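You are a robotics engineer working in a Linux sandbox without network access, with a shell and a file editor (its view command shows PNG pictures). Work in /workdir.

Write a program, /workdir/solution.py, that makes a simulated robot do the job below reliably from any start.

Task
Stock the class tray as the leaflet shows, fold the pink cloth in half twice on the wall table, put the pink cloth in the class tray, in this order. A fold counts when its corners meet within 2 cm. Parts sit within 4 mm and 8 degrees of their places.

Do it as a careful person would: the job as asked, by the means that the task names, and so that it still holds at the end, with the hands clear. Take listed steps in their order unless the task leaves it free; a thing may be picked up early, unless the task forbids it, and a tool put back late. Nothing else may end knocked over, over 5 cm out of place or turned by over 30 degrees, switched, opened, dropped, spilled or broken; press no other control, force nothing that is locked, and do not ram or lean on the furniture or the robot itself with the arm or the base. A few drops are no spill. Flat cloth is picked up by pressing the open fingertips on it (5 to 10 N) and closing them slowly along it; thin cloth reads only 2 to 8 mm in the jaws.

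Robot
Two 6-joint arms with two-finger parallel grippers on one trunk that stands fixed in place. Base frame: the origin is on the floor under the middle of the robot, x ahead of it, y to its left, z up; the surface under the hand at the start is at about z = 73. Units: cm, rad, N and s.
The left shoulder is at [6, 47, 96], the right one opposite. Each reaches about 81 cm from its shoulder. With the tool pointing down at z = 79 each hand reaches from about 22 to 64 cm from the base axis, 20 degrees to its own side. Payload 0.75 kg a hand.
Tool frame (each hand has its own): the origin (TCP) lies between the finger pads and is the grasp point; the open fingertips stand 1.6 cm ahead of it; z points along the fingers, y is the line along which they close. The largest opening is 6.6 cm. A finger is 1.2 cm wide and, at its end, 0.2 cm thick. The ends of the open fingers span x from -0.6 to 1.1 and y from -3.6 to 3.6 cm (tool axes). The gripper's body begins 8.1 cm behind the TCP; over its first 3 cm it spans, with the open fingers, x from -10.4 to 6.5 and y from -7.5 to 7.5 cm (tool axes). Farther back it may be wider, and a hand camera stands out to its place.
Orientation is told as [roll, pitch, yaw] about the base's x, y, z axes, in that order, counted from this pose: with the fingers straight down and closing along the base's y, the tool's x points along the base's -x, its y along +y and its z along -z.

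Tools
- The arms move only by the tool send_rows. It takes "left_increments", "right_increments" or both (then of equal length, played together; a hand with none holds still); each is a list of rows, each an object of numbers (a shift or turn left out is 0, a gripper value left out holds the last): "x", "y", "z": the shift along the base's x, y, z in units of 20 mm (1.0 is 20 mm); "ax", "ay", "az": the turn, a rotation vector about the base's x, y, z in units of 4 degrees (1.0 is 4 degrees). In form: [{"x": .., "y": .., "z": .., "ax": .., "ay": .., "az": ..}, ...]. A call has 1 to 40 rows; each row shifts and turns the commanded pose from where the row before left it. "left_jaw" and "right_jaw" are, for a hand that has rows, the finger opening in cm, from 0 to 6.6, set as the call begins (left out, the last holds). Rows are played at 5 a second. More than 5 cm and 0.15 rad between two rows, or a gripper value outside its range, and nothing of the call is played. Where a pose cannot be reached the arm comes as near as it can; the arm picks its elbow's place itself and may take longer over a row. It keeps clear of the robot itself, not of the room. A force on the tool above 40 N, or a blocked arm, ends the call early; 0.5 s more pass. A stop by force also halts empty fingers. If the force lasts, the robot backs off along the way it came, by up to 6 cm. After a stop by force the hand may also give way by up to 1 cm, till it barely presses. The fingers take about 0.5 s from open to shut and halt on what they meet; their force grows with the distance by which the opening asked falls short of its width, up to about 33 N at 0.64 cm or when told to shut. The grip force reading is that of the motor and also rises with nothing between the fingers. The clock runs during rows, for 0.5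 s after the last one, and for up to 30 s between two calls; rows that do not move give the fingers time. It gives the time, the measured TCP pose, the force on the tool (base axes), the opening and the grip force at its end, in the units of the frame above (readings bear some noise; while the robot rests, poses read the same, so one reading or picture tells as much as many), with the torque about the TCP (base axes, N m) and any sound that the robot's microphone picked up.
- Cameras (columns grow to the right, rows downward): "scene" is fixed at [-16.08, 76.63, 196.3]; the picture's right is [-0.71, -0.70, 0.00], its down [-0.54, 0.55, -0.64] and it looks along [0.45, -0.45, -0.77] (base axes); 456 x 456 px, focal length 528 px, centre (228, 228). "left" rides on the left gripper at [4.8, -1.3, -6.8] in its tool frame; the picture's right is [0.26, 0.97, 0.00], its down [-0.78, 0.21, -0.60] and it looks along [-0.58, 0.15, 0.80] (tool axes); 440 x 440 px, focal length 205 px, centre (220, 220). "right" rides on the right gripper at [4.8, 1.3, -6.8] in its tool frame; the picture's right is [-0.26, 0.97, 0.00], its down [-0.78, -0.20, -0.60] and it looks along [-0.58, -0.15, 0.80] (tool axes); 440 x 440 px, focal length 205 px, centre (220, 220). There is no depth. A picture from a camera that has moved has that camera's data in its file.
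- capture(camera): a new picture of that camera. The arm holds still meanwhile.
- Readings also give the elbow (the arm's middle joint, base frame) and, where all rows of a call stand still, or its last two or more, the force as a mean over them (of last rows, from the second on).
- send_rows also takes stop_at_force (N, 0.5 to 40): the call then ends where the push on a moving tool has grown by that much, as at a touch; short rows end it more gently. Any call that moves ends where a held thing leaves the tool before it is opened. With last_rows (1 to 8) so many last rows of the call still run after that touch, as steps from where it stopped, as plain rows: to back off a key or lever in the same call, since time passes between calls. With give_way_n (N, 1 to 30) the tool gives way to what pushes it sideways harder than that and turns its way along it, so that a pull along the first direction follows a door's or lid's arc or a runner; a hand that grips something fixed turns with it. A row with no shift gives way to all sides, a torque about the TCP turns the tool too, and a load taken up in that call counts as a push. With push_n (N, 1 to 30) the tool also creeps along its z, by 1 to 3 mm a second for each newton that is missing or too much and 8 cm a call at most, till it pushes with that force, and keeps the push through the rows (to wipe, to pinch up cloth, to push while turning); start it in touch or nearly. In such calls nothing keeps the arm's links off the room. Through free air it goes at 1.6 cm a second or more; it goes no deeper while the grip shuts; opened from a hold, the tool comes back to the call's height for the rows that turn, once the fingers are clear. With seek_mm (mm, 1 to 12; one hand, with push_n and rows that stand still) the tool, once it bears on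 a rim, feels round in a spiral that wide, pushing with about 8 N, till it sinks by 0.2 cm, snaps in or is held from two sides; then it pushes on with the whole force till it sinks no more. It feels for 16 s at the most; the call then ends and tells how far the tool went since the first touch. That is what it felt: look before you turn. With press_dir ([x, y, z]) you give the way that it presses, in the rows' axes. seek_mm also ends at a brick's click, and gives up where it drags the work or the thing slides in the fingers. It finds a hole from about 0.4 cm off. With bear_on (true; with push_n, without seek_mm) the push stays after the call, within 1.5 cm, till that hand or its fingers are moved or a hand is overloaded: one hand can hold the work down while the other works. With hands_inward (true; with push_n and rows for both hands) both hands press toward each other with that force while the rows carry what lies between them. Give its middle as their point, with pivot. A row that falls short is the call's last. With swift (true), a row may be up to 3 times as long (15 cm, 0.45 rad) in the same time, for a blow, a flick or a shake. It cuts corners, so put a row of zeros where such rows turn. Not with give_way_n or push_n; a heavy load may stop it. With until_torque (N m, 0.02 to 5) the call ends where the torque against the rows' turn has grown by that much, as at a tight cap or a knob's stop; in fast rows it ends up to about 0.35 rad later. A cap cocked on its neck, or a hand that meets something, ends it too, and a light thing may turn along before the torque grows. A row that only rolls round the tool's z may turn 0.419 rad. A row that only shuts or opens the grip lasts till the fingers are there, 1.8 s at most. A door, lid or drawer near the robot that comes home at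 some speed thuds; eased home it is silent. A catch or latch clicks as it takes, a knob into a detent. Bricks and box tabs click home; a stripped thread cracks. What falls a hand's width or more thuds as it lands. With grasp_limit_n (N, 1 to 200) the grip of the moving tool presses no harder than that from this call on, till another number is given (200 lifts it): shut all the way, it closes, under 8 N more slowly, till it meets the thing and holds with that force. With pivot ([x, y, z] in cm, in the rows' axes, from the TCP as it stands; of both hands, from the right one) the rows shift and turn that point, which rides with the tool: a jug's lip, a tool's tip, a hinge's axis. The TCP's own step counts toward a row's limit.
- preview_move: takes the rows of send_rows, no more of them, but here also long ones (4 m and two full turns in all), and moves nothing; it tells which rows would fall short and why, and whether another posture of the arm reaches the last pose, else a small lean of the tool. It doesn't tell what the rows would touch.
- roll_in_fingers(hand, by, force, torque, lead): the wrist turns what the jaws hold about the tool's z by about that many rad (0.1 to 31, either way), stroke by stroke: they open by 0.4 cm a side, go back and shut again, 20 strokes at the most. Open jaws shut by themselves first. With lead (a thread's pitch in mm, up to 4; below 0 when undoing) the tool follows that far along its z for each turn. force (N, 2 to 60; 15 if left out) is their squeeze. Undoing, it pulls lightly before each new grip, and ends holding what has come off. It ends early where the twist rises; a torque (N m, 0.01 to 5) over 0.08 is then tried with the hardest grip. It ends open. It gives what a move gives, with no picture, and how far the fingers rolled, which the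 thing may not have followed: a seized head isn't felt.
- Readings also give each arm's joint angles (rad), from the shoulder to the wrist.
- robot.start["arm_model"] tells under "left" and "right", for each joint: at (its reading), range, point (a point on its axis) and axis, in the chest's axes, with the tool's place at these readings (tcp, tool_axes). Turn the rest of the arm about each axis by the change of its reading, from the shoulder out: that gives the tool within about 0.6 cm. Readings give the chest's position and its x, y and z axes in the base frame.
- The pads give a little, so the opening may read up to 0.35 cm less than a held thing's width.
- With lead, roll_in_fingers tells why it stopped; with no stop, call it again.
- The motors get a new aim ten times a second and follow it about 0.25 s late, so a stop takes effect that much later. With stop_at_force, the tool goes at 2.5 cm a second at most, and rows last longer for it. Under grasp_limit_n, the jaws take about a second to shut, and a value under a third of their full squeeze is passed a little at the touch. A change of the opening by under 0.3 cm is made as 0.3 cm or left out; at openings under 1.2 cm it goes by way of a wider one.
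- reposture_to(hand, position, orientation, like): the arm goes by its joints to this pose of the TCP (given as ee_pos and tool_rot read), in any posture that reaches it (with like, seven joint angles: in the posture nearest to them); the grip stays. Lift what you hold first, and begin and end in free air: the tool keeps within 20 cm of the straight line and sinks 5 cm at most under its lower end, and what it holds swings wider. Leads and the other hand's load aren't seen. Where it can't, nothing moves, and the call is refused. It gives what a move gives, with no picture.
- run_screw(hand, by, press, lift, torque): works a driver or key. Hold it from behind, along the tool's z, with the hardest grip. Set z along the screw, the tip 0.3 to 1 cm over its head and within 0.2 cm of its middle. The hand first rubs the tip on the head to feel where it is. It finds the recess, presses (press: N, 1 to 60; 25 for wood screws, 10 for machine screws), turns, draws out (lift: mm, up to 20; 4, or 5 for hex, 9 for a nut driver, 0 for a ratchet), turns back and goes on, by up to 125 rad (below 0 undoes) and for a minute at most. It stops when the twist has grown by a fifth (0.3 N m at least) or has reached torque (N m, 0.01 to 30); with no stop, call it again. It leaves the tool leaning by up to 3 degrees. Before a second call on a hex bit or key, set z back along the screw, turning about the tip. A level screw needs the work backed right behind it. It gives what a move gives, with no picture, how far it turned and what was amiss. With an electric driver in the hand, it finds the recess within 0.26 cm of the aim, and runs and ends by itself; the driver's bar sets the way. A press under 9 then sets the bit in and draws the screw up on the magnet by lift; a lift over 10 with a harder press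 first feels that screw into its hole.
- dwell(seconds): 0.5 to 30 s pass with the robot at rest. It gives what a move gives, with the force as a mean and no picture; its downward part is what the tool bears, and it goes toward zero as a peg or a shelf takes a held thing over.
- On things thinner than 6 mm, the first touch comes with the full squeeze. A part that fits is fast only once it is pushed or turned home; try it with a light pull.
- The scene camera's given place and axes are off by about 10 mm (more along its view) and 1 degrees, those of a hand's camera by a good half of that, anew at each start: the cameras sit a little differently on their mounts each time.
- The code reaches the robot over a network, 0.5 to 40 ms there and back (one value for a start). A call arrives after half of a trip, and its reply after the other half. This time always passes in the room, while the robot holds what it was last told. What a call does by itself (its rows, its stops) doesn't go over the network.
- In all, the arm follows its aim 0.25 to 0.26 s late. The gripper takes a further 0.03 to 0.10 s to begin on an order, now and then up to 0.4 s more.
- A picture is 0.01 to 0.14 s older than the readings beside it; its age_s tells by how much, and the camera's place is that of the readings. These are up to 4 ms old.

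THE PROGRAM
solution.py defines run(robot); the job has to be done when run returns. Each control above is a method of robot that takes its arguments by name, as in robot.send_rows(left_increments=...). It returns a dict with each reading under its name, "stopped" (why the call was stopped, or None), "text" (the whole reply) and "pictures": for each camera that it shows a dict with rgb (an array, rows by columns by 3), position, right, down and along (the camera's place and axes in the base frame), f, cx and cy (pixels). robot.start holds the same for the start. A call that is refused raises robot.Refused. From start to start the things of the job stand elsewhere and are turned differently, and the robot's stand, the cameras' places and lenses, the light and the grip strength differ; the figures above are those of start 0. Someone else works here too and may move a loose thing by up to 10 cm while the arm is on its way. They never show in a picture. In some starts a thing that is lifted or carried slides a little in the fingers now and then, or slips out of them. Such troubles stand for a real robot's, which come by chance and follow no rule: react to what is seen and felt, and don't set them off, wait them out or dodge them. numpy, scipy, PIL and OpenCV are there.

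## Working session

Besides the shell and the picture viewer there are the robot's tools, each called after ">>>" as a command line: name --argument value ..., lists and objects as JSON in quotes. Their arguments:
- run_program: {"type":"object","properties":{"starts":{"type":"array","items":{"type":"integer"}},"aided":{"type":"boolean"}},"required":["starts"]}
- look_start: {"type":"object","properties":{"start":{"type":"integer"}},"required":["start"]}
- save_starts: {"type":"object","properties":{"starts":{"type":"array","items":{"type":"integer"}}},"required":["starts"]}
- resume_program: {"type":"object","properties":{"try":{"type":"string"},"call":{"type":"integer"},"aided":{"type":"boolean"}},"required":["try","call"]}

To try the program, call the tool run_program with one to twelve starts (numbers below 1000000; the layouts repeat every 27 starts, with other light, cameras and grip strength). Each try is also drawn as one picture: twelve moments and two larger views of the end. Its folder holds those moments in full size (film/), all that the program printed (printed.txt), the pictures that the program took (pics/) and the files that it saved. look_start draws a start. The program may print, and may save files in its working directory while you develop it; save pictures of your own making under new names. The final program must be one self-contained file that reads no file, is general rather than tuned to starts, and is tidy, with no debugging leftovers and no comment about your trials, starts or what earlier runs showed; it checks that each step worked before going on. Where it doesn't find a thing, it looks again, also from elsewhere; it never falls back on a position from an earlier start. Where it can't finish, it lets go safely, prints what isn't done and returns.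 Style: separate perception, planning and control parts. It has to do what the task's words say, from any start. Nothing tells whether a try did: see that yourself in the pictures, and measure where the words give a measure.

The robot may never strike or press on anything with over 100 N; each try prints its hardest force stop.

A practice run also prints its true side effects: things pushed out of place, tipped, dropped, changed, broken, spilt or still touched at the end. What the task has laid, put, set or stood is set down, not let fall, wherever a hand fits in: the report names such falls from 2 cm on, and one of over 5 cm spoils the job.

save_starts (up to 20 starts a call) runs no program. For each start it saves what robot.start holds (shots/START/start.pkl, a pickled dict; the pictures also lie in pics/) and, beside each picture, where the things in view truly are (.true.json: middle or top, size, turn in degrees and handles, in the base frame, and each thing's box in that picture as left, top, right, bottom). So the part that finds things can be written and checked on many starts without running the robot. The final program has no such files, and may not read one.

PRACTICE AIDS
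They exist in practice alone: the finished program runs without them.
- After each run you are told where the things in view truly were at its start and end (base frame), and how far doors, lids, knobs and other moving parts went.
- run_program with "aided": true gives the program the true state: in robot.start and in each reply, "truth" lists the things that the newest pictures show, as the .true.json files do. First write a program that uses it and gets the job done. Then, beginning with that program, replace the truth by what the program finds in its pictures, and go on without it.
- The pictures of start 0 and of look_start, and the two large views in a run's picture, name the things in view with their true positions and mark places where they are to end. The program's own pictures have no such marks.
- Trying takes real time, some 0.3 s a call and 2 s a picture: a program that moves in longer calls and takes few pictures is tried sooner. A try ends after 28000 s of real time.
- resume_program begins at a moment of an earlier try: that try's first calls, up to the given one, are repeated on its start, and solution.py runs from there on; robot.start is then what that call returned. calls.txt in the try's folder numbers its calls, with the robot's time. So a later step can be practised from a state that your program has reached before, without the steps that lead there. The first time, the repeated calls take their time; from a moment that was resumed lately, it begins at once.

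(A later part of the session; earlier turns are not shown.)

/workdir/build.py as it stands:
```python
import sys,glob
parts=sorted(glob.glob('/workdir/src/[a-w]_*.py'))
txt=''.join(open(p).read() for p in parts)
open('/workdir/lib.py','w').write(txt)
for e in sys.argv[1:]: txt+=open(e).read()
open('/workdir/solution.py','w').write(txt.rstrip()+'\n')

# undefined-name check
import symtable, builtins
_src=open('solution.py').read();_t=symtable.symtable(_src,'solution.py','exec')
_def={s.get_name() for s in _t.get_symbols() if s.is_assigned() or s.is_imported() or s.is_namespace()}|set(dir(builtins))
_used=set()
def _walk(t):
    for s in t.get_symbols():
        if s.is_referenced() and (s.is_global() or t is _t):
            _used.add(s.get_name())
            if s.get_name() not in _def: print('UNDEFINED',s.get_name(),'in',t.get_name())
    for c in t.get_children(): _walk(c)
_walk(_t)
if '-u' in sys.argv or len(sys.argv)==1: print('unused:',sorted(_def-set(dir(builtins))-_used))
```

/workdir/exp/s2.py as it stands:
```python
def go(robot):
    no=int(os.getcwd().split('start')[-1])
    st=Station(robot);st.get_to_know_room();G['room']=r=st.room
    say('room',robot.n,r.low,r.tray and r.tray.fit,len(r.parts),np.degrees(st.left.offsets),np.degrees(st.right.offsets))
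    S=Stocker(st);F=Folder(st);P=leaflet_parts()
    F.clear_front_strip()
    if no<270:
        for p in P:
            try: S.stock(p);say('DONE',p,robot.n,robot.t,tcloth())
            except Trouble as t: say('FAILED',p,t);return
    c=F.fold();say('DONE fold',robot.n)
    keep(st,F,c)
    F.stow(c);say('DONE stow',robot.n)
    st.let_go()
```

```bash
cd /workdir && cp -r src src_bak_075 && python build.py exp/dbg.py exp/s2.py && cat src/p_job.py src/q_stock.py
```

```text
# ======================================================================================
# The job: getting to know the room
# ======================================================================================

# Looks for the left hand: x, y, z, then turn from the radial direction, lean and roll in degrees.
CLOTH_LOOKS = [(32, 14, 100, 0, 0, 20), (36, 4, 102, 0, 10, 55), (42, -2, 100, 0, 25, 20), (45, 0, 96, 35, 25, -35),
               (40, 8, 90, -30, 10, 70), (38, 12, 90, 0, -10, -20), (28, 20, 88, 0, 25, 0)]
PART_LOOKS = [(35, 30, 95, 15, -15, 0), (35, 48, 95, -17, -15, 0), (44, 54, 94, -25, -20, 0), (44, 39, 94, -3, -20, 0),
              (44, 24, 94, 16, -20, 0), (54, 24, 94, 10, -5, 0), (54, 39, 94, -5, -5, 0), (54, 54, 94, -23, -5, 0),
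              (60, 50, 92, -18, 10, 0), (60, 34, 92, -2, 10, 0)]
TRAY_LOOKS = [(36, 32, 100, 0, 0, 15), (48, 32, 98, 0, -10, 25)]
LOOK_CHANGES = [(0, 0, 0, 0, 0, 0), (-2, 4, 3, 0, -5, -20), (-1, -2, 2, 0, 5, 20)]
PARKING = (36, 42, 98, 0, 0, 0)


def look_pose(arm, x, y, z, turn, lean, roll):
    """A pose given for the left hand; the right one takes its mirror image."""
    side = -arm.kinematics.sign
    place = np.array([x, side * y, z])
    azimuth = bearing(place - arm.kinematics.shoulder) + side * radians(turn)
    return Pose(place, tool_axes(azimuth, radians(lean), side * radians(roll)))


class Station:
    """The two arms and what they know of the room."""

    def __init__(self, robot):
        self.robot = robot
        self.left, self.right = self.arms = Arm(robot, "left"), Arm(robot, "right")
        self.left.other, self.right.other = self.right, self.left
        self.room = None

    def travel(self, arm, goal, load=None, jaw=None):
        """Go through free air to above the goal, once the other hand is out of the way."""
        other = arm.other
        if norm(other.pose.p - goal.p) < 33 and other.pose.p[1] * other.kinematics.sign > -25:
            self.park(other)
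        self.go(arm, goal, load, jaw)

    def go(self, arm, goal, load=None, jaw=None):
        if jaw is not None and raised(arm.pose).p[2] > arm.pose.p[2] + 0.5:
            arm.move(raised(arm.pose))
        if arm.q[WRIST] < 0.08:
            self.unfold_wrist(arm)
        route = plan_route(arm.kinematics, self.room, arm.pose, goal, load) if self.room else [goal]
        if not arm.move(*route, step=3.5 if load else 4.5, jaw=jaw):
            raise Trouble(f"the {arm.side} hand was stopped on its way")
        if norm(arm.pose.p - route[-1].p) > 2.0:
            say('  SHORT', arm.side, arm.pose.p - route[-1].p, arm.q)  #D
            arm.move(route[-1])
        arm.renew_aim()

    @staticmethod
    def unfold_wrist(arm):
        """Bend the wrist back to its usual side, high above the table."""
        q = arm.kinematics.inverse(arm.pose.shifted(8 * UP))
        arm.move(arm.pose.shifted(8 * UP))
        say('  UNFOLD', arm.side, arm.q)  #D
        arm.jump(arm.kinematics.forward(np.r_[q[:3], 0.0, 0.6, 0.0]))

    def park(self, arm):
        self.travel(arm, look_pose(arm, *PARKING))

    def release(self, arm, opening):
        arm.jaws(opening, 3)
        arm.load = None
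        arm.move(raised(arm.pose), step=2.0)

    def let_go(self):
        """Empty both hands and lift them clear; a part that is still held is first lowered onto what is below it."""
        for arm in self.arms:
            if arm.load and arm.width > 1.0:
                drop = distances(self.room.floors(), arm.load.moved(arm.pose).hull()).min()
                arm.move(arm.pose.shifted(-max(drop - 0.3, 0) * UP), step=1.0, stop_at_force=20)
            if arm.width < 6.0 or raised(arm.pose).p[2] > arm.pose.p[2] + 0.5:
                self.release(arm, min(arm.width + 2.0, 6.6))

    def looks(self, arm, places, load=None):
        views = []
        for place in places:
            self.travel(arm, look_pose(arm, *place), load, None if load else 6.6)
            view = arm.look()
            views.append(view.without([load.moved(view.tool)]) if load else view)
        return views

    def calibrate(self):
        """Find the hand cameras' mounts and the arms' joint offsets from the sight of the open cloth; gives both hands' views."""
        shots, trouble = {arm: [] for arm in self.arms}, None
        for change in LOOK_CHANGES:
            for arm in self.arms:
                for place in CLOTH_LOOKS:
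                    self.travel(arm, look_pose(arm, *np.add(place, change)), jaw=6.6)
                    shots[arm].append((arm.picture(), arm.read, arm.q))
                self.park(arm)
            try:
                offsets, views = find_all_offsets([arm.camera for arm in self.arms], shots.values(), [arm.width for arm in self.arms])
            except Trouble as cause:
                trouble = cause
                continue
            self.left.offsets, self.right.offsets = offsets
            return views
        raise trouble

    def get_to_know_room(self):
        for arm in self.arms:
            arm.jump(look_pose(arm, *PARKING))
        left_views, right_views = self.calibrate()
        cloth_views, part_views = left_views + right_views, self.looks(self.left, PART_LOOKS) + left_views
        low, high = find_table(part_views + right_views, find_cloth(cloth_views))
        self.room = Room(low, high, find_board(part_views, low, high), find_leaflet(cloth_views + part_views[:7], low, high))
        self.look_for_tray()
        self.note_cloth(cloth_views)
        self.search(leaflet_parts(), part_views, low + [0, 55, 0], high)

    def note_cloth(self, views):
        """Note where the open cloth lies; false if its four edges are not seen."""
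        corners = find_cloth(views)
        say('  cloth', corners[:, :2].ravel(), tcloth())  #D
        if np.isnan(corners).any():
            return False
        self.room.cloth, self.room.spots = corners, flat_spots(views, corners)
        return True

    def look_for_cloth(self):
        views = []
        for places in (CLOTH_LOOKS[:2], CLOTH_LOOKS[2:5]):
            for arm in self.arms[::-1]:
                views += self.looks(arm, places)
            if self.note_cloth(views):
                return
        raise Trouble("the cloth is not lying open on the table")

    def search(self, parts, views, low, high):
        low, high = np.maximum(low, self.room.low) - 1, np.minimum(high, self.room.high) + 1
        floors = (TABLE_Z, TABLE_Z + BOARD_TOP)
        maps = {kind: likely_places(views, kind, low, high, floors) for kind in {part.kind for part in parts}}
        for part in parts:
            found = find_part(part, maps[part.kind], views)
            if found:
                self.room.parts[part.colour] = found

    def look_for(self, part, near):
        """Search round the place where a part was last, then all over the table."""
        room = self.room
        points = [room.low + [x, y, 0] for y in (85, 60, 40, 15) for x in (12, 34)]
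        if near is not None:
            points = [near] + sorted(points, key=lambda point: norm(point - near))
        for point in points:
            arm, views = min(self.arms, key=lambda arm: norm(arm.kinematics.shoulder - point)), []
            for pose in looks_round(arm.kinematics, room, point):
                self.travel(arm, pose, jaw=6.6)
                views.append(arm.look())
                dbg(arm, 'search', None)  #D
            if views:
                self.search([part], views, point - 17, point + 17)
            say('  searched', part, point, room.parts.get(part.colour) and room.parts[part.colour].centre)  #D
            if part.colour in room.parts:
                return
        raise Trouble(f"the {part} is nowhere to be seen")

    def look_for_tray(self, load=None):
        views = self.looks(self.right, TRAY_LOOKS, load)
        tray = find_tray(views, self.room.stocked, self.room.low, self.room.high)
        if tray is None:
            raise Trouble("the tray is nowhere to be seen")
        self.room.tray = tray
# ======================================================================================
# The job: stocking the tray
# ======================================================================================

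DIP_JOINTS = [WAIST, SHOULDER, WRIST]
SEARCH_PATTERN = [(0, 0), (0, 0), (-0.15, 0), (0.15, 0), (0, 0.15), (0, -0.15), (0, 0), (-0.25, 0), (0.25, 0)]


class Stocker:
    """Brings the parts to the tray; the left hand sets each down for the right one in the middle of the table."""

    def __init__(self, station):
        self.station, self.room = station, station.room
        self.left, self.right = station.arms
        self.last_seen = None

    def stock(self, part):
        self.last_seen, troubles = None, []
        for _ in range(14):
            if part.colour not in self.room.parts:
                self.station.look_for(part, self.last_seen)
            try:
                if self.advance(self.room.parts[part.colour]):
                    return
            except Trouble as trouble:
                say('TROUBLE', G['r'].n, part, trouble)  #D
                troubles.append(str(trouble))
                self.room.parts.pop(part.colour, None)
                self.station.let_go()
                if len(troubles) > 5:
                    break
        raise Trouble(troubles[-1] if troubles else f"the {part} could not be stood up")

    def advance(self, part):
        """Take the part one step nearer to its place; true once it sits there."""
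        room, self.last_seen = self.room, part.centre
        if room.is_seated(part):
            room.stocked.append(room.parts.pop(part.colour))
            return True
        if part.upright:
            grasp = plan_carry(self.right.kinematics, room, part, [(0, room.seated(part))], release_heights(part))
            if grasp.pose:
                held = self.pick(self.right, part, grasp)
                return held is not None and self.insert(held)
        goals = self.relay(part)
        arm, grasp = min(((arm, plan_carry(arm.kinematics, room, part, goals)) for arm in self.station.arms),
                         key=lambda choice: choice[1].cost)
        if grasp.pose is None:
            raise Trouble(f"no hand can get at the {part}")
        held = self.pick(arm, part, grasp)
        if held:
            self.put_down(arm, goals)
        return False

    def relay(self, part):
        """Spools catch in cloth, so they go beside it; tubes and pots go on it, where they cannot roll."""
        if part.kind is SPOOL:
            return relay_goals(part, bare_spot(self.room)[0])
        return relay_goals(part, relay_spot(self.room, [arm.kinematics.shoulder for arm in self.station.arms], part))

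    def sight(self, arm, part, radius):
        view = arm.look()
        seen = refit_part(part, view, radius)
        dbg(arm, 'sight', seen or part)  #D
        if seen is None:
            raise Trouble(f"the {part} is not where it was")
        return seen if seen.upright else with_cap_found(seen, [view])

    def pick(self, arm, part, grasp):
        """Take a part and lift it a little; gives it in the tool's frame, or None if the grasp needs new thought."""
        say('pick', arm.side, part, part.centre, part.axis, desc(grasp))  #D
        self.station.travel(arm, grasp.pose.shifted(-5 * grasp.pose.R[:, 2]), jaw=6.6)
        seen = self.sight(arm, part, 3.0)
        if norm(seen.centre - part.centre) > 1.2 or seen.axis @ part.axis < 0.95:
            self.room.parts[part.colour] = seen
            return None
        pose = grasp.pose.shifted(seen.centre - part.centre)
        arm.move(raised(pose), pose.shifted(3.0 * UP), step=2.0, jaw=grasp.opening)
        seen = self.sight(arm, seen, 1.5)
        pose = grasp.pose.turned(np.cross(part.axis, seen.axis) * (not part.upright), part.centre).shifted(seen.centre - part.centre)
        arm.move(pose.shifted(0.15 * UP), step=1.2)
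        for _ in range(2):
            if norm(arm.pose(PAD) - pose(PAD)) > 0.18:
                arm.nudge(PAD, pose(PAD))
        say('  at', arm.pose.p - pose.p)  #D
        arm.jaws(0.0, 6, grasp_limit_n=7)
        arm.jaws(0.0, grasp_limit_n=200)
        say('  width', arm.width, arm.reply[arm.side + '_gripper_force'], arm.pose.p - pose.p)  #D
        held = seen.moved(arm.pose.inverse())
        if not (self.holds(arm, part) and arm.move(arm.pose.shifted(2 * UP), step=1.0)):
            raise Trouble(f"the fingers did not get hold of the {part}")
        arm.load = replace(held, centre=held.centre * [1, 0, 1], axis=unit(held.axis * [1, 0, 1]))
        del self.room.parts[part.colour]
        return arm.load

    @staticmethod
    def holds(arm, part):
        return abs(arm.width - 2 * part.kind.radius + 0.2) < 0.45

    def carry(self, arm, pose):
        try:
            self.station.travel(arm, pose, arm.load)
        finally:
            self.last_seen = arm.pose.p

    def feel(self, arm, screens=()):
        """Look at the held part, except where things may hide it; gives the view."""
        if not self.holds(arm, arm.load):
            raise Trouble(f"the {arm.load} slipped out of the fingers")
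        view = arm.look()
        found = refit_held(arm.load, view.without(screens))
        dbg(arm, 'held', found.moved(view.tool), norm(found.centre - arm.load.centre), found.centre)  #D
        if found.fit > 0.35:
            arm.load = found
        return view

    def put_down(self, arm, goals):
        """Set the held part down without pressing on it."""
        for _ in range(3):
            release = plan_release(arm.kinematics, self.room, arm.load, goals)
            if release.pose is None:
                raise Trouble(f"the {arm.load} cannot be set down as it is held")
            goal = arm.load.moved(release.pose)
            self.carry(arm, release.pose)
            arm.move(release.pose.shifted(2.5 * UP), step=2.0)
            self.feel(arm)
            pose = min(holding_poses(arm.load, goal), key=lambda pose: pose.gap(release.pose)[1])
            if pose.gap(release.pose)[1] < 0.15:
                break
        arm.move(pose.shifted(0.9 * UP), step=1.0)
        middle = arm.load.centre
        for _ in range(3):
            above = (arm.pose(middle) - goal.centre)[2]
            if above > 0.35:
                arm.nudge(middle, arm.pose(middle) - (above - 0.2) * UP)
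        say('  down', arm.pose.p - pose.p, arm.force)  #D
        self.room.parts[goal.colour] = replace(goal, centre=arm.pose(middle) - (arm.pose(middle) - goal.centre) * UP)
        self.station.release(arm, release.opening)

    def refit_tray(self, view, stock, reaches):
        """False if the tray is not where it was."""
        tray = fit_tray(self.room.tray, stock, view.without(self.room.parts.values()), reaches)
        if tray.fit > 0.4:
            self.room.tray = tray
        dbgtray(self.right, tray)  #D
        return tray.fit > 0.4

    def survey(self, reaches=(10, 6, 4, 3, 2, 2), screens=()):
        """Look at the part in the right hand and at the tray behind it."""
        view = self.feel(self.right, screens)
        return self.refit_tray(view.without([self.right.load.moved(view.tool)]), self.room.stocked, reaches)

    def insert(self, part):
        """Bring the held part into its place; true if it is seen to sit there."""
        arm, room = self.right, self.room
        for aside in SEARCH_PATTERN:
            release = self.hover(part)
            if release.pose is None:
                break
            if self.line_up(aside) and self.dip():
                self.lower(part.place[2] + max((release.pose(arm.load.foot) - room.seated(part).foot)[2], 0.25))
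                self.station.release(arm, release.opening)
                return self.check_seat(part)
        self.put_down(arm, self.relay(part))
        return False

    def foot_miss(self):
        """Where the held part's foot is, from the middle of its mouth, in the tray's axes."""
        return self.room.tray.pose.local(self.right.pose(self.right.load.foot)) - mouth_of(self.right.load)

    def lean(self):
        return norm(np.cross(self.right.pose.R @ self.right.load.axis, self.room.tray.pose.R[:, 2]))

    def hover(self, part):
        """Hold the part upright just above its mouth, in a way that will let the fingers go; gives that release."""
        arm, room, height = self.right, self.room, 0.9
        for _ in range(8):
            release = plan_release(arm.kinematics, room, arm.load, [(0, room.seated(part))], release_heights(part), arm.pose)
            miss = self.foot_miss()
            say('  hover', part, miss, 'lean', degrees(self.lean()), desc(release))  #D
            if release.pose is None:
                break
            turn = arm.pose.gap(release.pose)[1]
            if norm(miss[:2]) < 0.8 and 0.4 < miss[2] < 1.6 and self.lean() < 0.045 and turn < 0.2:
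                return release
            if miss[2] < 0.4 and norm(miss[:2]) < 3:
                arm.move(arm.pose.shifted((1.4 - miss[2]) * UP), step=1.0)
            if norm(miss[:2]) > 3 or turn > 0.3:
                self.carry(arm, release.pose)
                if not self.survey((20, 14, 10, 8, 6, 4, 3, 2, 2)):
                    self.station.look_for_tray(arm.load)
            else:
                pose = release.pose.shifted(room.tray.pose(mouth_of(part) + height * UP) - release.pose(arm.load.foot))
                arm.move(pose.shifted(0.8 * UP), pose, step=1.5)
                self.survey()
                height += np.clip(0.9 - self.foot_miss()[2], -0.3, 0.7)
        return Move()

    def line_up(self, aside):
        """Shift the part until a turn of the shoulder alone would lead its foot into the mouth."""
        arm = self.right
        for _ in range(4):
            for attempt in range(4):
                if self.foot_miss()[2] < 0.15 or self.lean() > 0.075:
                    return False
                turns = arm.turns_to(arm.load.foot, self.room.tray.pose(mouth_of(arm.load) + [*aside, 0]), DIP_JOINTS)
                turns[SHOULDER] = 0.0
                off = norm(arm.kinematics.forward(arm.q + arm.offsets + turns)(arm.load.foot) - arm.pose(arm.load.foot))
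                say('    off', off)  #D
                if off < (0.06 if attempt else 0.1):
                    break
                arm.turn(turns)
            if attempt == 0:
                break
            self.survey()
        return True

    def dip(self):
        """Lower the lined-up part; true if its foot is seen to have entered the mouth."""
        arm, part, tray = self.right, self.right.load, self.room.tray.pose
        slant = arm.turns_to(part.foot, tray(mouth_of(part) - 0.4 * UP), DIP_JOINTS) * np.eye(6)[SHOULDER]
        onward = arm.turns_to(part.foot, arm.pose(part.foot) - 0.55 * UP, DIP_JOINTS)
        arm.turn(slant / 3, slant * 2 / 3, slant, slant, slant + onward, free=False)
        say('  dipped', self.foot_miss(), arm.force)  #D
        if self.foot_miss()[2] > 0.15 or -0.6 < self.foot_miss()[2] < -0.2:
            arm.turn(onward, 1.5 * onward, free=False)
        cup = replace(part, centre=tray(mouth_of(part) + (0.2 - part.kind.half) * UP), axis=tray.R[:, 2])
        self.survey(screens=[] if part.kind is SPOOL else [cup])
        miss = self.foot_miss()
        say('  PECK', part.kind.name, miss, 'IN' if miss[2] < -0.4 and norm(miss[:2]) < 0.55 else 'blocked', arm.force)  #D
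        return miss[2] < -0.4 and norm(miss[:2]) < 0.55

    def lower(self, level):
        """Slide the part down its hole or peg until its foot is at this level of the tray."""
        arm, tray = self.right, self.room.tray.pose
        now = arm.load.moved(arm.pose)
        start = arm.pose.turned(np.cross(now.axis, tray.R[:, 2]), now.foot).shifted(tray(np.r_[now.place[:2], level]) - now.foot)
        for _ in range(6):
            height = tray.local(arm.pose(arm.load.foot))[2]
            if height < level + 0.25:
                return
            arm.move(start.shifted(max(height - 2.0 - level, 0) * tray.R[:, 2]), step=0.7)
            say('  lower', tray.local(arm.pose(arm.load.foot)) - [*arm.load.place[:2], level], arm.force)  #D
            if tray.local(arm.pose(arm.load.foot))[2] > height - 0.1:
                return

    def check_seat(self, part):
        room, view = self.room, self.right.look()
        G['part'] = room.seated(part); G['t'] = None  #D
        self.refit_tray(view.without([room.seated(part)]), room.stocked, (12, 8, 6, 4, 3, 2, 2))
        seen = fit_part(room.seated(part), [view], [8, 8, 8, 40, 40, 40], (4, 3, 2, 2))
        dbg(self.right, 'seated', seen, room.tray.pose.local(seen.foot) - part.place, part_quality(seen, [view]));dbgtray(self.right, room.tray)  #D
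        if part_quality(seen, [view]) < 0.15 or not room.is_seated(seen):
            raise Trouble(f"the {part} did not go home")
        room.stocked.append(part)
        return True
```

```bash
cd /workdir && cat src/m_arm.py src/h_plan.py
```

```text
# ======================================================================================
# Control
# ======================================================================================

TOOL_DOWN = np.diag([-1.0, 1.0, -1.0])
ROW_SHIFT, ROW_TURN = 2.0, radians(4.0)
WAIST, SHOULDER, ELBOW, WRIST = 0, 1, 2, 4


class Lag:
    """How far each soft joint trails its command, learnt while the arm works."""

    FRICTION = np.radians([0.15, 0.6, 0.3, 0.25, 0.3, 0.3])
    PER_TORQUE = np.radians([0.0, 0.06, 0.04, 0.0, 0.0, 0.0])
    SAG = np.radians([0.0, -0.13, -0.12, 0.0, 0.0, 0.0])

    def __init__(self, kinematics):
        self.kinematics = kinematics
        prior = np.stack([np.zeros(6), self.SAG, self.FRICTION, self.PER_TORQUE], 1)
        self.normal = np.tile(np.diag([0.1, 10.0, 0.5, 30.0]), (6, 1, 1))
        self.moment = np.einsum("jab,jb->ja", self.normal, prior)
        self.weights = prior
        self.recent = np.zeros((2, 6))

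    def features(self, q, way):
        load = np.r_[0, self.kinematics.weight_torques(q), 0, 0, 0]
        return np.stack([np.ones(6), load, way, way * abs(load)], 1)

    def expected(self, q, way):
        return (self.features(q, way) * self.weights).sum(1) + (self.recent * [1 - way, 1 + way]).sum(0) / 2

    def learn(self, q, way, lag, moved):
        x = self.features(q, way) * moved[:, None]
        self.normal += x[:, :, None] * x[:, None, :]
        self.moment += x * lag[:, None]
        self.weights = np.linalg.solve(self.normal, self.moment[..., None])[..., 0]
        self.recent *= ~moved
        self.correct(way * moved, lag - self.expected(q, way))

    def correct(self, way, miss):
        """Allow for what the joints have just fallen short by, until they next turn far."""
        self.recent += 0.55 * np.clip(miss, -0.01, 0.01) * [way < 0, way > 0]


class Arm:
    """Moves one hand to true poses, allowing for joint friction and joint offsets."""

    def __init__(self, robot, side):
        self.robot, self.side = robot, side
        self.kinematics = Kinematics(side)
        self.camera = HandCamera(self.kinematics)
        self.lag = Lag(self.kinematics)
        self.offsets = np.zeros(6)
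        self.way, self.turned_at = np.zeros(6), np.zeros(6)
        self.take(robot.start)
        self.aim = self.q.copy()
        self.aim_known = False
        self.load = self.other = None

    def take(self, reply):
        turn = Rotation.from_euler("xyz", reply[self.side + "_tool_rot"]).as_matrix()
        self.read = Pose(reply[self.side + "_ee_pos"], turn @ TOOL_DOWN)
        self.q = self.kinematics.inverse(self.read, np.delete(reply[self.side + "_joint angles"], 2))
        self.width = reply[self.side + "_width"]
        self.force = np.array(reply[self.side + "_contact_force"])
        self.reply = reply

    @property
    def pose(self):
        return self.kinematics.forward(self.q + self.offsets)

    def angles(self, pose, near=None):
        """The joint readings at which the tool truly has this pose."""
        return self.kinematics.inverse(pose, (self.q if near is None else near) + self.offsets) - self.offsets

    def jump(self, pose):
        """Go to a pose through free air by the joints; the command is exactly known afterwards."""
        q = self.kinematics.inverse(pose) - self.offsets
        self.way = np.sign(q - self.q)
        aim = q + self.lag.expected(q, self.way)
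        goal = self.kinematics.forward(aim)
        orientation = Rotation.from_matrix(goal.R @ TOOL_DOWN).as_euler("xyz")
        self.take(self.robot.reposture_to(hand=self.side, position=goal.p.tolist(), orientation=orientation.tolist(),
                                          like=np.insert(aim, 2, 0.0).tolist()))
        self.aim, self.aim_known = aim, True

    def renew_aim(self):
        """In free air, set a command that was only reckoned."""
        if not self.aim_known and self.q[WRIST] > 0.2:
            with suppress(self.robot.Refused):
                self.jump(self.pose)

    def trace(self, poses, step):
        """Joint angles along straight lines through the poses, easing out at the end."""
        here, q, angles = self.pose, self.q, []
        for pose in poses:
            shift, turn = here.gap(pose)
            count = max(1, ceil(shift / step), ceil(turn / (0.035 * step)))
            for share in np.arange(1, count + 1) / count:
                q = self.angles(here.toward(pose, share), q)
                angles.append(q)
            here = pose
        before = angles[-2] if len(angles) > 1 else self.q
        if abs(q - before).max() > 0.02:
            angles.insert(-1, 0.25 * before + 0.75 * q)
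        return angles

    def aims(self, angles, least=radians(0.1)):
        """Commands that lead each joint by its friction in the way that it turns."""
        aims, last, self.turned_at = [], self.q, self.q
        for q in angles:
            turning = abs(q - last) > least
            way = np.where(turning, np.sign(q - last), self.way)
            self.turned_at = np.where(way != self.way, last, self.turned_at)
            self.way, last = way, np.where(turning, q, last)
            aims.append(q + self.lag.expected(q, self.way))
        return aims

    def rows(self, aims):
        rows, here = [], self.kinematics.forward(self.aim)
        for aim in aims:
            pose = self.kinematics.forward(aim)
            shift, turn = here.gap(pose)
            count = max(1, ceil(shift / 4.8), ceil(turn / 0.145))
            values = np.r_[(pose.p - here.p) / ROW_SHIFT, rot_vector(pose.R @ here.R.T) / ROW_TURN] / count
            rows += [dict(zip(("x", "y", "z", "ax", "ay", "az"), values.tolist()))] * count
            here = pose
        self.aim = aims[-1]
        return rows

    def guess_aim(self, friction=1.0):
        """Reckon the command from the readings after a call has changed it by itself."""
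        self.aim = self.q + friction * self.lag.expected(self.q, self.way)
        self.aim_known = False

    def review(self):
        """Learn from the joints that have just slid: their lag if the command is known, else the command."""
        slid = (self.q - self.turned_at) * self.way
        if abs(self.aim - self.q - self.lag.expected(self.q, self.way)).max() > radians(3.0):
            say('  LOST AIM', self.side, np.degrees(self.aim - self.q), self.q)  #D
            self.guess_aim()
        elif self.aim_known:
            self.lag.learn(self.q, self.way, self.aim - self.q, slid > radians(1.0))
        else:
            self.aim = np.where(slid > radians(0.6), self.q + self.lag.expected(self.q, self.way), self.aim)

    def move(self, *poses, step=3.0, **options):
        return follow({self: self.trace(poses, step)}, **options)

    def can_follow(self, poses):
        """Whether the robot would play this path to its end."""
        rows = copy(self).rows(self.trace(poses, 2.5))
        return "fall short" not in self.robot.preview_move(**{self.side + "_increments": rows[:40]})["text"]

    def turns_to(self, point, target, joints):
        return self.kinematics.nudge(self.q + self.offsets, point, target, joints)

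    def turn(self, *turns, free=True):
        """Turn some joints a little from where they are; the others rest in the middle of their friction."""
        angles, self.way = [self.q + turn for turn in turns], np.zeros(6)
        if play({self: self.rows(self.aims(angles, radians(0.025)))}) and free:
            self.lag.correct(self.way, angles[-1] - self.q)

    def nudge(self, point, target):
        """Correct the place of a point of the tool without the shoulder, which sticks the most."""
        self.turn(self.turns_to(point, target, [WAIST, ELBOW, WRIST]))

    def jaws(self, width, rows=2, **options):
        """Work the fingers while no joint leans on its friction, so that the hand keeps still."""
        self.way = np.zeros(6)
        play({self: self.rows([self.q + self.lag.expected(self.q, self.way)] * rows)}, width, **options)

    def picture(self):
        return self.robot.capture(camera=self.side)["pictures"][self.side]

    def look(self):
        return self.camera.view(self.picture(), self.q, self.offsets, self.width)


def play(rows, jaw=None, **options):
    """Send each arm its rows; false if the robot stopped, which sets both arms' commands to where they are."""
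    first_arm, count = next(iter(rows)), max(map(len, rows.values()))
    for first in range(0, count, 40):
        call = {arm.side + "_increments": (own + [{}] * (count - len(own)))[first:first + 40] for arm, own in rows.items()}
        call.update({arm.side + "_jaw": float(jaw) for arm in rows if jaw is not None})
        reply = first_arm.robot.send_rows(**call, **options)
        for arm in (first_arm, first_arm.other):
            arm.take(reply)
            if reply["stopped"]:
                arm.guess_aim(0.0)
        if reply["stopped"]:
            return False
    return True


def follow(angles, **options):
    """Lead each arm through its list of joint angles."""
    done = play({arm: arm.rows(arm.aims(own)) for arm, own in angles.items()}, **options)
    for arm in angles if done else ():
        arm.review()
    return done


def move_together(arms, paths, **options):
    """Move both hands along paths with equally many close poses."""
    angles = {arm: [arm.q] for arm in arms}
    for arm, path in zip(arms, paths):
        for pose in path:
            angles[arm].append(arm.angles(pose, angles[arm][-1]))
    return follow({arm: own[1:] for arm, own in angles.items()}, **options)


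def glide(arms, goals, step=1.5, **options):
    """Move both hands straight to their goals."""
    gaps = np.array([arm.pose.gap(goal) for arm, goal in zip(arms, goals)])
    count = max(2, ceil((gaps / (step, 0.08)).max()))
    shares = np.arange(1, count + 1) / count
    return move_together(arms, [[arm.pose.toward(goal, share) for share in shares] for arm, goal in zip(arms, goals)], **options)


def press(rows, force, **options):
    """Play rows while the fingertips press on the table; the soft arms would skid outward under a push straight down."""
    play(rows, push_n=force, press_dir=[-0.37, 0, -0.93], **options)
    for arm in rows:
        arm.guess_aim(0.0)


def level_fingertips(arms, force):
    """Tilt the pressing hands in small steps until both fingertips of each bear alike."""
    ways = dict.fromkeys(arms, 0)
    for _ in range(8):
        rows = {}
        for arm in arms:
            closing = arm.pose.R[:, 1]
            tilt = degrees(closing[2]) + 0.1
            way = -np.sign(tilt) * (abs(tilt) > 0.13)
            step = way * radians(0.75 * abs(tilt) + (0.08 if way == ways[arm] else 0.25))
            turn = unit(np.cross(closing, UP)) * step / ROW_TURN
            rows[arm], ways[arm] = [{"ax": turn[0], "ay": turn[1]}, {}], way or ways[arm]
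        say('  tilt', [round(degrees(a.pose.R[2, 1]), 2) for a in arms])  #D
        if not any(own[0]["ax"] or own[0]["ay"] for own in rows.values()):
            return
        press(rows, force)


# ======================================================================================
# Planning: grasps, places and routes
# ======================================================================================

TRAVEL_Z = TABLE_Z + 8.7
GRIP_HEIGHT = {SPOOL: -0.1, TUBE: 2.2, POT: 0.8}
MOUTHS = {SPOOL: Tray.PEG_TOP, TUBE: 2.76, POT: 1.83}
BEST_PITCH = {SPOOL: radians(20), TUBE: radians(35), POT: radians(30)}


def grid(xs, ys, zs):
    return np.stack(np.meshgrid(xs, ys, zs), -1).reshape(-1, 3)


@lru_cache
def hand_points(opening):
    """Points on the gripper, in its frame."""
    fingers = [grid(np.linspace(-0.5 - 0.3 * back, 1.05 + 0.17 * back, 4),
                    np.outer([-1, 1], opening / 2 + np.array([0, 0.3 + 0.41 * back])).ravel(), [1.6 - back])
               for back in (0, 0.5, 1, 1.5, 2, 2.6, 3.3, 4, 5, 6, 7, 8.3)]
    return np.vstack([*fingers,
                      grid([-2.6, 0, 2.6], np.linspace(-7.5, 7.5, 11), [-8.1, -11.1]),
                      grid([-10.4, -8, -5.5], [-2.5, 0, 2.5], [-8.1, -10.5, -13]),
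                      grid([3.5, 5, 6.5], [-3, -1, 1, 3], [-6.5, -8.1, -10.5]),
                      grid([-4, 4], [-4, 0, 4], [-14, -17, -20, -23])])


class Room:
    """All that is known of the table and of what stands on it."""

    def __init__(self, low, high, board, leaflet):
        self.low, self.high, self.board, self.leaflet = low, high, board, leaflet
        self.tray = self.cloth = self.spots = None
        self.parts, self.stocked = {}, []

    def seated(self, part):
        return replace(part, centre=self.tray.pose(part.place + part.kind.half * UP), axis=self.tray.pose.R[:, 2])

    def is_seated(self, part):
        miss = self.tray.pose.local(part.foot) - part.place
        return norm(miss[:2]) < 0.45 and abs(miss[2]) < 0.55 and part.axis[2] > 0.985

    def things(self, skip=None):
        loose = [part for part in self.parts.values() if skip is None or part.colour != skip.colour]
        return loose + [self.seated(part) for part in self.stocked]

    def floors(self):
        table = Box(Pose([0, 0, 0]), self.low - 5 * UP, self.high)
        return [table] + [thing.solids()[0] for thing in (self.board, self.tray) if thing]

    def fixtures(self):
        """The wall, the robot's own deck and the leaflet."""
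        origin = Pose([0, 0, 0])
        solids = [Box(origin, (self.high[0] - 0.3, -99, 0), (120, 99, 200)), Box(origin, (-30, -40, 0), (17, 40, 83))]
        return solids + ([self.leaflet] if self.leaflet else [])

    def obstacles(self, skip=None):
        solids = self.fixtures() + [solid for thing in (self.board, self.tray) if thing for solid in thing.solids()[1:]]
        return solids + [solid for part in self.things(skip) for solid in part.solids()]


def distances(solids, points):
    low, high = points.min(0), points.max(0)
    near = [s for s in solids if norm(s.centre - np.clip(s.centre, low, high)) < s.size + 3]
    return np.min([s.distance(points) for s in near] + [np.full(len(points), 9.0)], 0)


def clearance(pose, opening, obstacles, floors=()):
    """The room round the hand, less an allowance that grows with the distance from the fingertips."""
    local = hand_points(opening)
    points, allowance = pose(local), 0.06 * (1.6 - local[:, 2])
    room = (distances(obstacles, points) - allowance).min()
    return -1.0 if floors and (distances(floors, points) - allowance).min() < 0 else room


def posture_cost(kinematics, pose):
    """How awkward a pose and the lift from it are for the arm; infinite if out of reach."""
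    if pose.R[2, 2] > -0.55 or abs(pose.R[2, 1]) > 0.36:
        return np.inf
    lifted = pose.shifted(9 * UP)
    span = max(kinematics.wrist_range(pose), kinematics.wrist_range(lifted))
    if span > 59.7:
        return np.inf
    q = kinematics.inverse(pose)
    spare, bend = np.minimum(q - kinematics.LOW, kinematics.HIGH - q), min(q[4], kinematics.inverse(lifted)[4])
    if spare.min() < 0.04 or bend < 0.1:
        return np.inf
    return (0.1 * max(span - 54, 0) ** 2 + 8 * np.maximum(0.3 - spare, 0).max() + 6 * max(0.35 - bend, 0)
            + 0.5 * q[3] ** 2 + 0.1 * q[5] ** 2 + 8 * pose.R[2, 1] ** 2)


def crowding_cost(room):
    return np.inf if room < -0.15 else 6 * max(1.2 - room, 0) ** 3


def axis_frame(axis):
    first, second = across(axis)
    return np.c_[first, second, axis]


def spins(part):
    """Frames with z along the part's axis; for a lying part, only those whose x is about vertical."""
    if part.upright:
        return [axis_frame(part.axis) @ rot_z(a) for a in np.radians(np.arange(0, 360, 10))]
    side = unit(np.cross(UP, part.axis))
    level = np.c_[np.cross(side, part.axis), side, part.axis]
    return [level @ rot_z(a) for a in np.radians([-20, -10, 0, 10, 20, 160, 170, 180, 190, 200])]


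Move = namedtuple("Move", "cost pose opening", defaults=(np.inf, None, 0.0))


def best_move(moves):
    return min(moves, key=lambda move: move.cost, default=Move())


def plan_grasp(kinematics, room, part, pitch):
    """The best way to take a part with the fingers at this angle to its axis."""
    obstacles, floors, kind, moves = room.obstacles(part), room.floors(), part.kind, []
    height = GRIP_HEIGHT[kind] if abs(pitch) < 1.0 else 0.0
    for frame in spins(part):
        axes = frame @ tool_axes(0, pitch)
        pose = Pose(part.centre + height * part.axis - axes @ PAD, axes)
        cost = posture_cost(kinematics, pose)
        if cost == np.inf:
            continue
        for spare in (2.1, 1.2):
            opening = min(2 * kind.radius + spare, 6.6)
            tips = np.vstack([pose(hand_points(width)[:16]) for width in (opening, 2 * kind.radius)])
            rise = max((0.75 if part.upright else 0.2) - distances(floors, tips).min(), 0)
            lifted = pose.shifted(rise * unit(UP - axes[2, 1] * axes[:, 1]))
            bite = (lifted(hand_points(0)[:16]) - part.centre)[:, 2].min() - (0.4 if part.upright else -0.2) * min(kind.half, 1)
            if bite < 0 or (part.upright and kind is not SPOOL):
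                gap = clearance(lifted, opening, obstacles, floors)
                moves.append(Move(cost + crowding_cost(gap) + 0.8 * (2.1 - spare) + 0.5 * rise, lifted, opening))
    return best_move(moves)


def holding_poses(held, goal):
    """Tool poses that bring a held part (given in the tool's frame) to the goal."""
    frame = axis_frame(held.axis)
    if not goal.upright:
        side = unit(np.cross(held.axis, np.cross([0, 1, 0], held.axis)))
        frame = np.c_[np.cross(side, held.axis), side, held.axis]
    return [Pose(goal.centre - spin @ frame.T @ held.centre, spin @ frame.T) for spin in spins(goal)]


def plan_release(kinematics, room, held, goals, heights=(0.0,), present=None):
    """The best pose for letting go at one of the goals (cost, part); the part may be let go a little high."""
    obstacles, moves = room.obstacles(held), []
    floors = [Box(floor.pose.shifted(-0.25 * UP), -floor.half, floor.half) for floor in room.floors()]
    for goal_cost, goal in goals:
        for pose in holding_poses(held, goal):
            cost = goal_cost + posture_cost(kinematics, pose)
            if present and norm(present.p - pose.p) < 12:
                cost += min(10 * present.gap(pose)[1], 2.0)
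            for height, spare in product(heights, (2.1, 0.8)) if cost < np.inf else ():
                opening, raised = min(2 * held.kind.radius + spare, 6.6), pose.shifted(height * UP)
                gap = clearance(raised, opening, obstacles, floors)
                fall_cost = 2 * height + 40 * (height > 2)
                moves.append(Move(cost + crowding_cost(gap) + fall_cost + 0.3 * (2.1 - spare), raised, opening))
    return best_move(moves)


def mouth_of(part):
    """Where the part's foot enters its cup or meets its peg, in the tray's frame."""
    return np.r_[part.place[:2], MOUTHS[part.kind]]


def release_heights(part):
    return (0.0, 0.6, 1.2, 1.7, 2.4) if part.kind is SPOOL else (0.0,)


def plan_carry(kinematics, room, part, goals, heights=(0.0,)):
    """The grasp that suits both where the part is and where it is to go."""
    moves = []
    for pitch in np.radians(np.arange(-20, 51, 5) if part.upright else np.arange(40, 141, 10)):
        grasp = plan_grasp(kinematics, room, part, pitch)
        cost = grasp.cost + 3 * (pitch - BEST_PITCH[part.kind]) ** 2 * part.upright
        if cost < best_move(moves).cost:
            release = plan_release(kinematics, room, part.moved(grasp.pose.inverse()), goals, heights)
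            moves.append(grasp._replace(cost=cost + release.cost))
    return best_move(moves)


def relay_spot(room, shoulders, part):
    """A smooth, free spot on the cloth that both hands reach."""
    points, creases = room.spots
    span = np.max([norm((points - shoulder)[:, :2], axis=1) for shoulder in shoulders], 0)
    room_round = distances(room.obstacles(part), points + UP)
    return points[np.argmin(span + 500 * creases + 3 * np.maximum(7 - room_round, 0))]


def bare_spot(room):
    """Where both hands reach the bare strip between the table's front edge and the cloth, and its width there."""
    near_edge, ys = room.cloth[[0, 3]], np.arange(-8.0, 5.0)
    widths = np.minimum(np.interp(ys, near_edge[:, 1], near_edge[:, 0]) - room.low[0], 9.0)
    best = np.argmax(np.minimum(widths, 7.0) - 0.03 * abs(ys + 2))
    return np.array([room.low[0] + widths[best] / 2 + 0.1, ys[best], TABLE_Z]), widths[best]


def relay_goals(part, spot):
    """Standing on the spot, or else lying there, best with the cap toward the robot."""
    goals = [(0.0, replace(part, centre=spot + part.kind.half * UP, axis=UP))]
    if not part.upright:
        goals += [(10 + 2 * turn ** 2, replace(part, centre=spot + part.kind.radius * UP, axis=heading(pi + turn)))
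                  for turn in np.radians(np.arange(-180, 180, 20))]
    return goals


def looks_round(kinematics, room, point):
    """Poses from which the hand's camera sees the surroundings of a point from several sides."""
    away, poses = (point - kinematics.shoulder) * [1, 1, 0], []
    for short, aside in ((5, -8), (5, 8), (15, 5), (15, -5)):
        azimuth = bearing(away) + aside / norm(away)
        for span in np.clip(norm(away) - short, 28, 60) - np.arange(0, 20, 3):
            lean = radians(np.interp(span, (50, 60), (-12, 15)))
            pose = Pose(kinematics.shoulder + span * heading(azimuth) - 4 * UP, tool_axes(azimuth, lean))
            if kinematics.reaches(pose) and clearance(pose, 6.6, room.obstacles()) > 1.5:
                poses.append(pose)
                break
    return poses


def raised(pose, load=None):
    """The pose, lifted until the hand and its load are above all that stands on the table."""
    points = hand_points(6.6) if load is None else np.vstack([hand_points(6.6), load.hull()])
    return pose.shifted(max(TRAVEL_Z - pose(points)[:, 2].min(), 0) * UP)


def plan_route(kinematics, room, start, goal, load=None):
    """Poses from above the start to above the goal, swung by the joints and drawn in where needed."""
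    ends = [raised(start, load), raised(goal, load)]
    first, last = (kinematics.inverse(pose) for pose in ends)
    count = max(2, ceil(abs(last - first).max() / 0.15))
    obstacles, routes = room.obstacles(load), []
    for inward in (0, 5, 10, 16):
        route = []
        for share in np.arange(1, count) / count:
            pose = kinematics.forward(first + share * (last - first))
            pull = inward * min(1, 3 * share, 3 - 3 * share) * unit((kinematics.shoulder - pose.p) * [1, 1, 0])
            route.append(raised(pose.shifted(pull), load))
        routes.append((min(min(clearance(pose, 6.6, obstacles) for pose in route), 1.0) - 0.01 * inward, route))
    return [ends[0], *max(routes, key=lambda route: route[0])[1], ends[1]]
```

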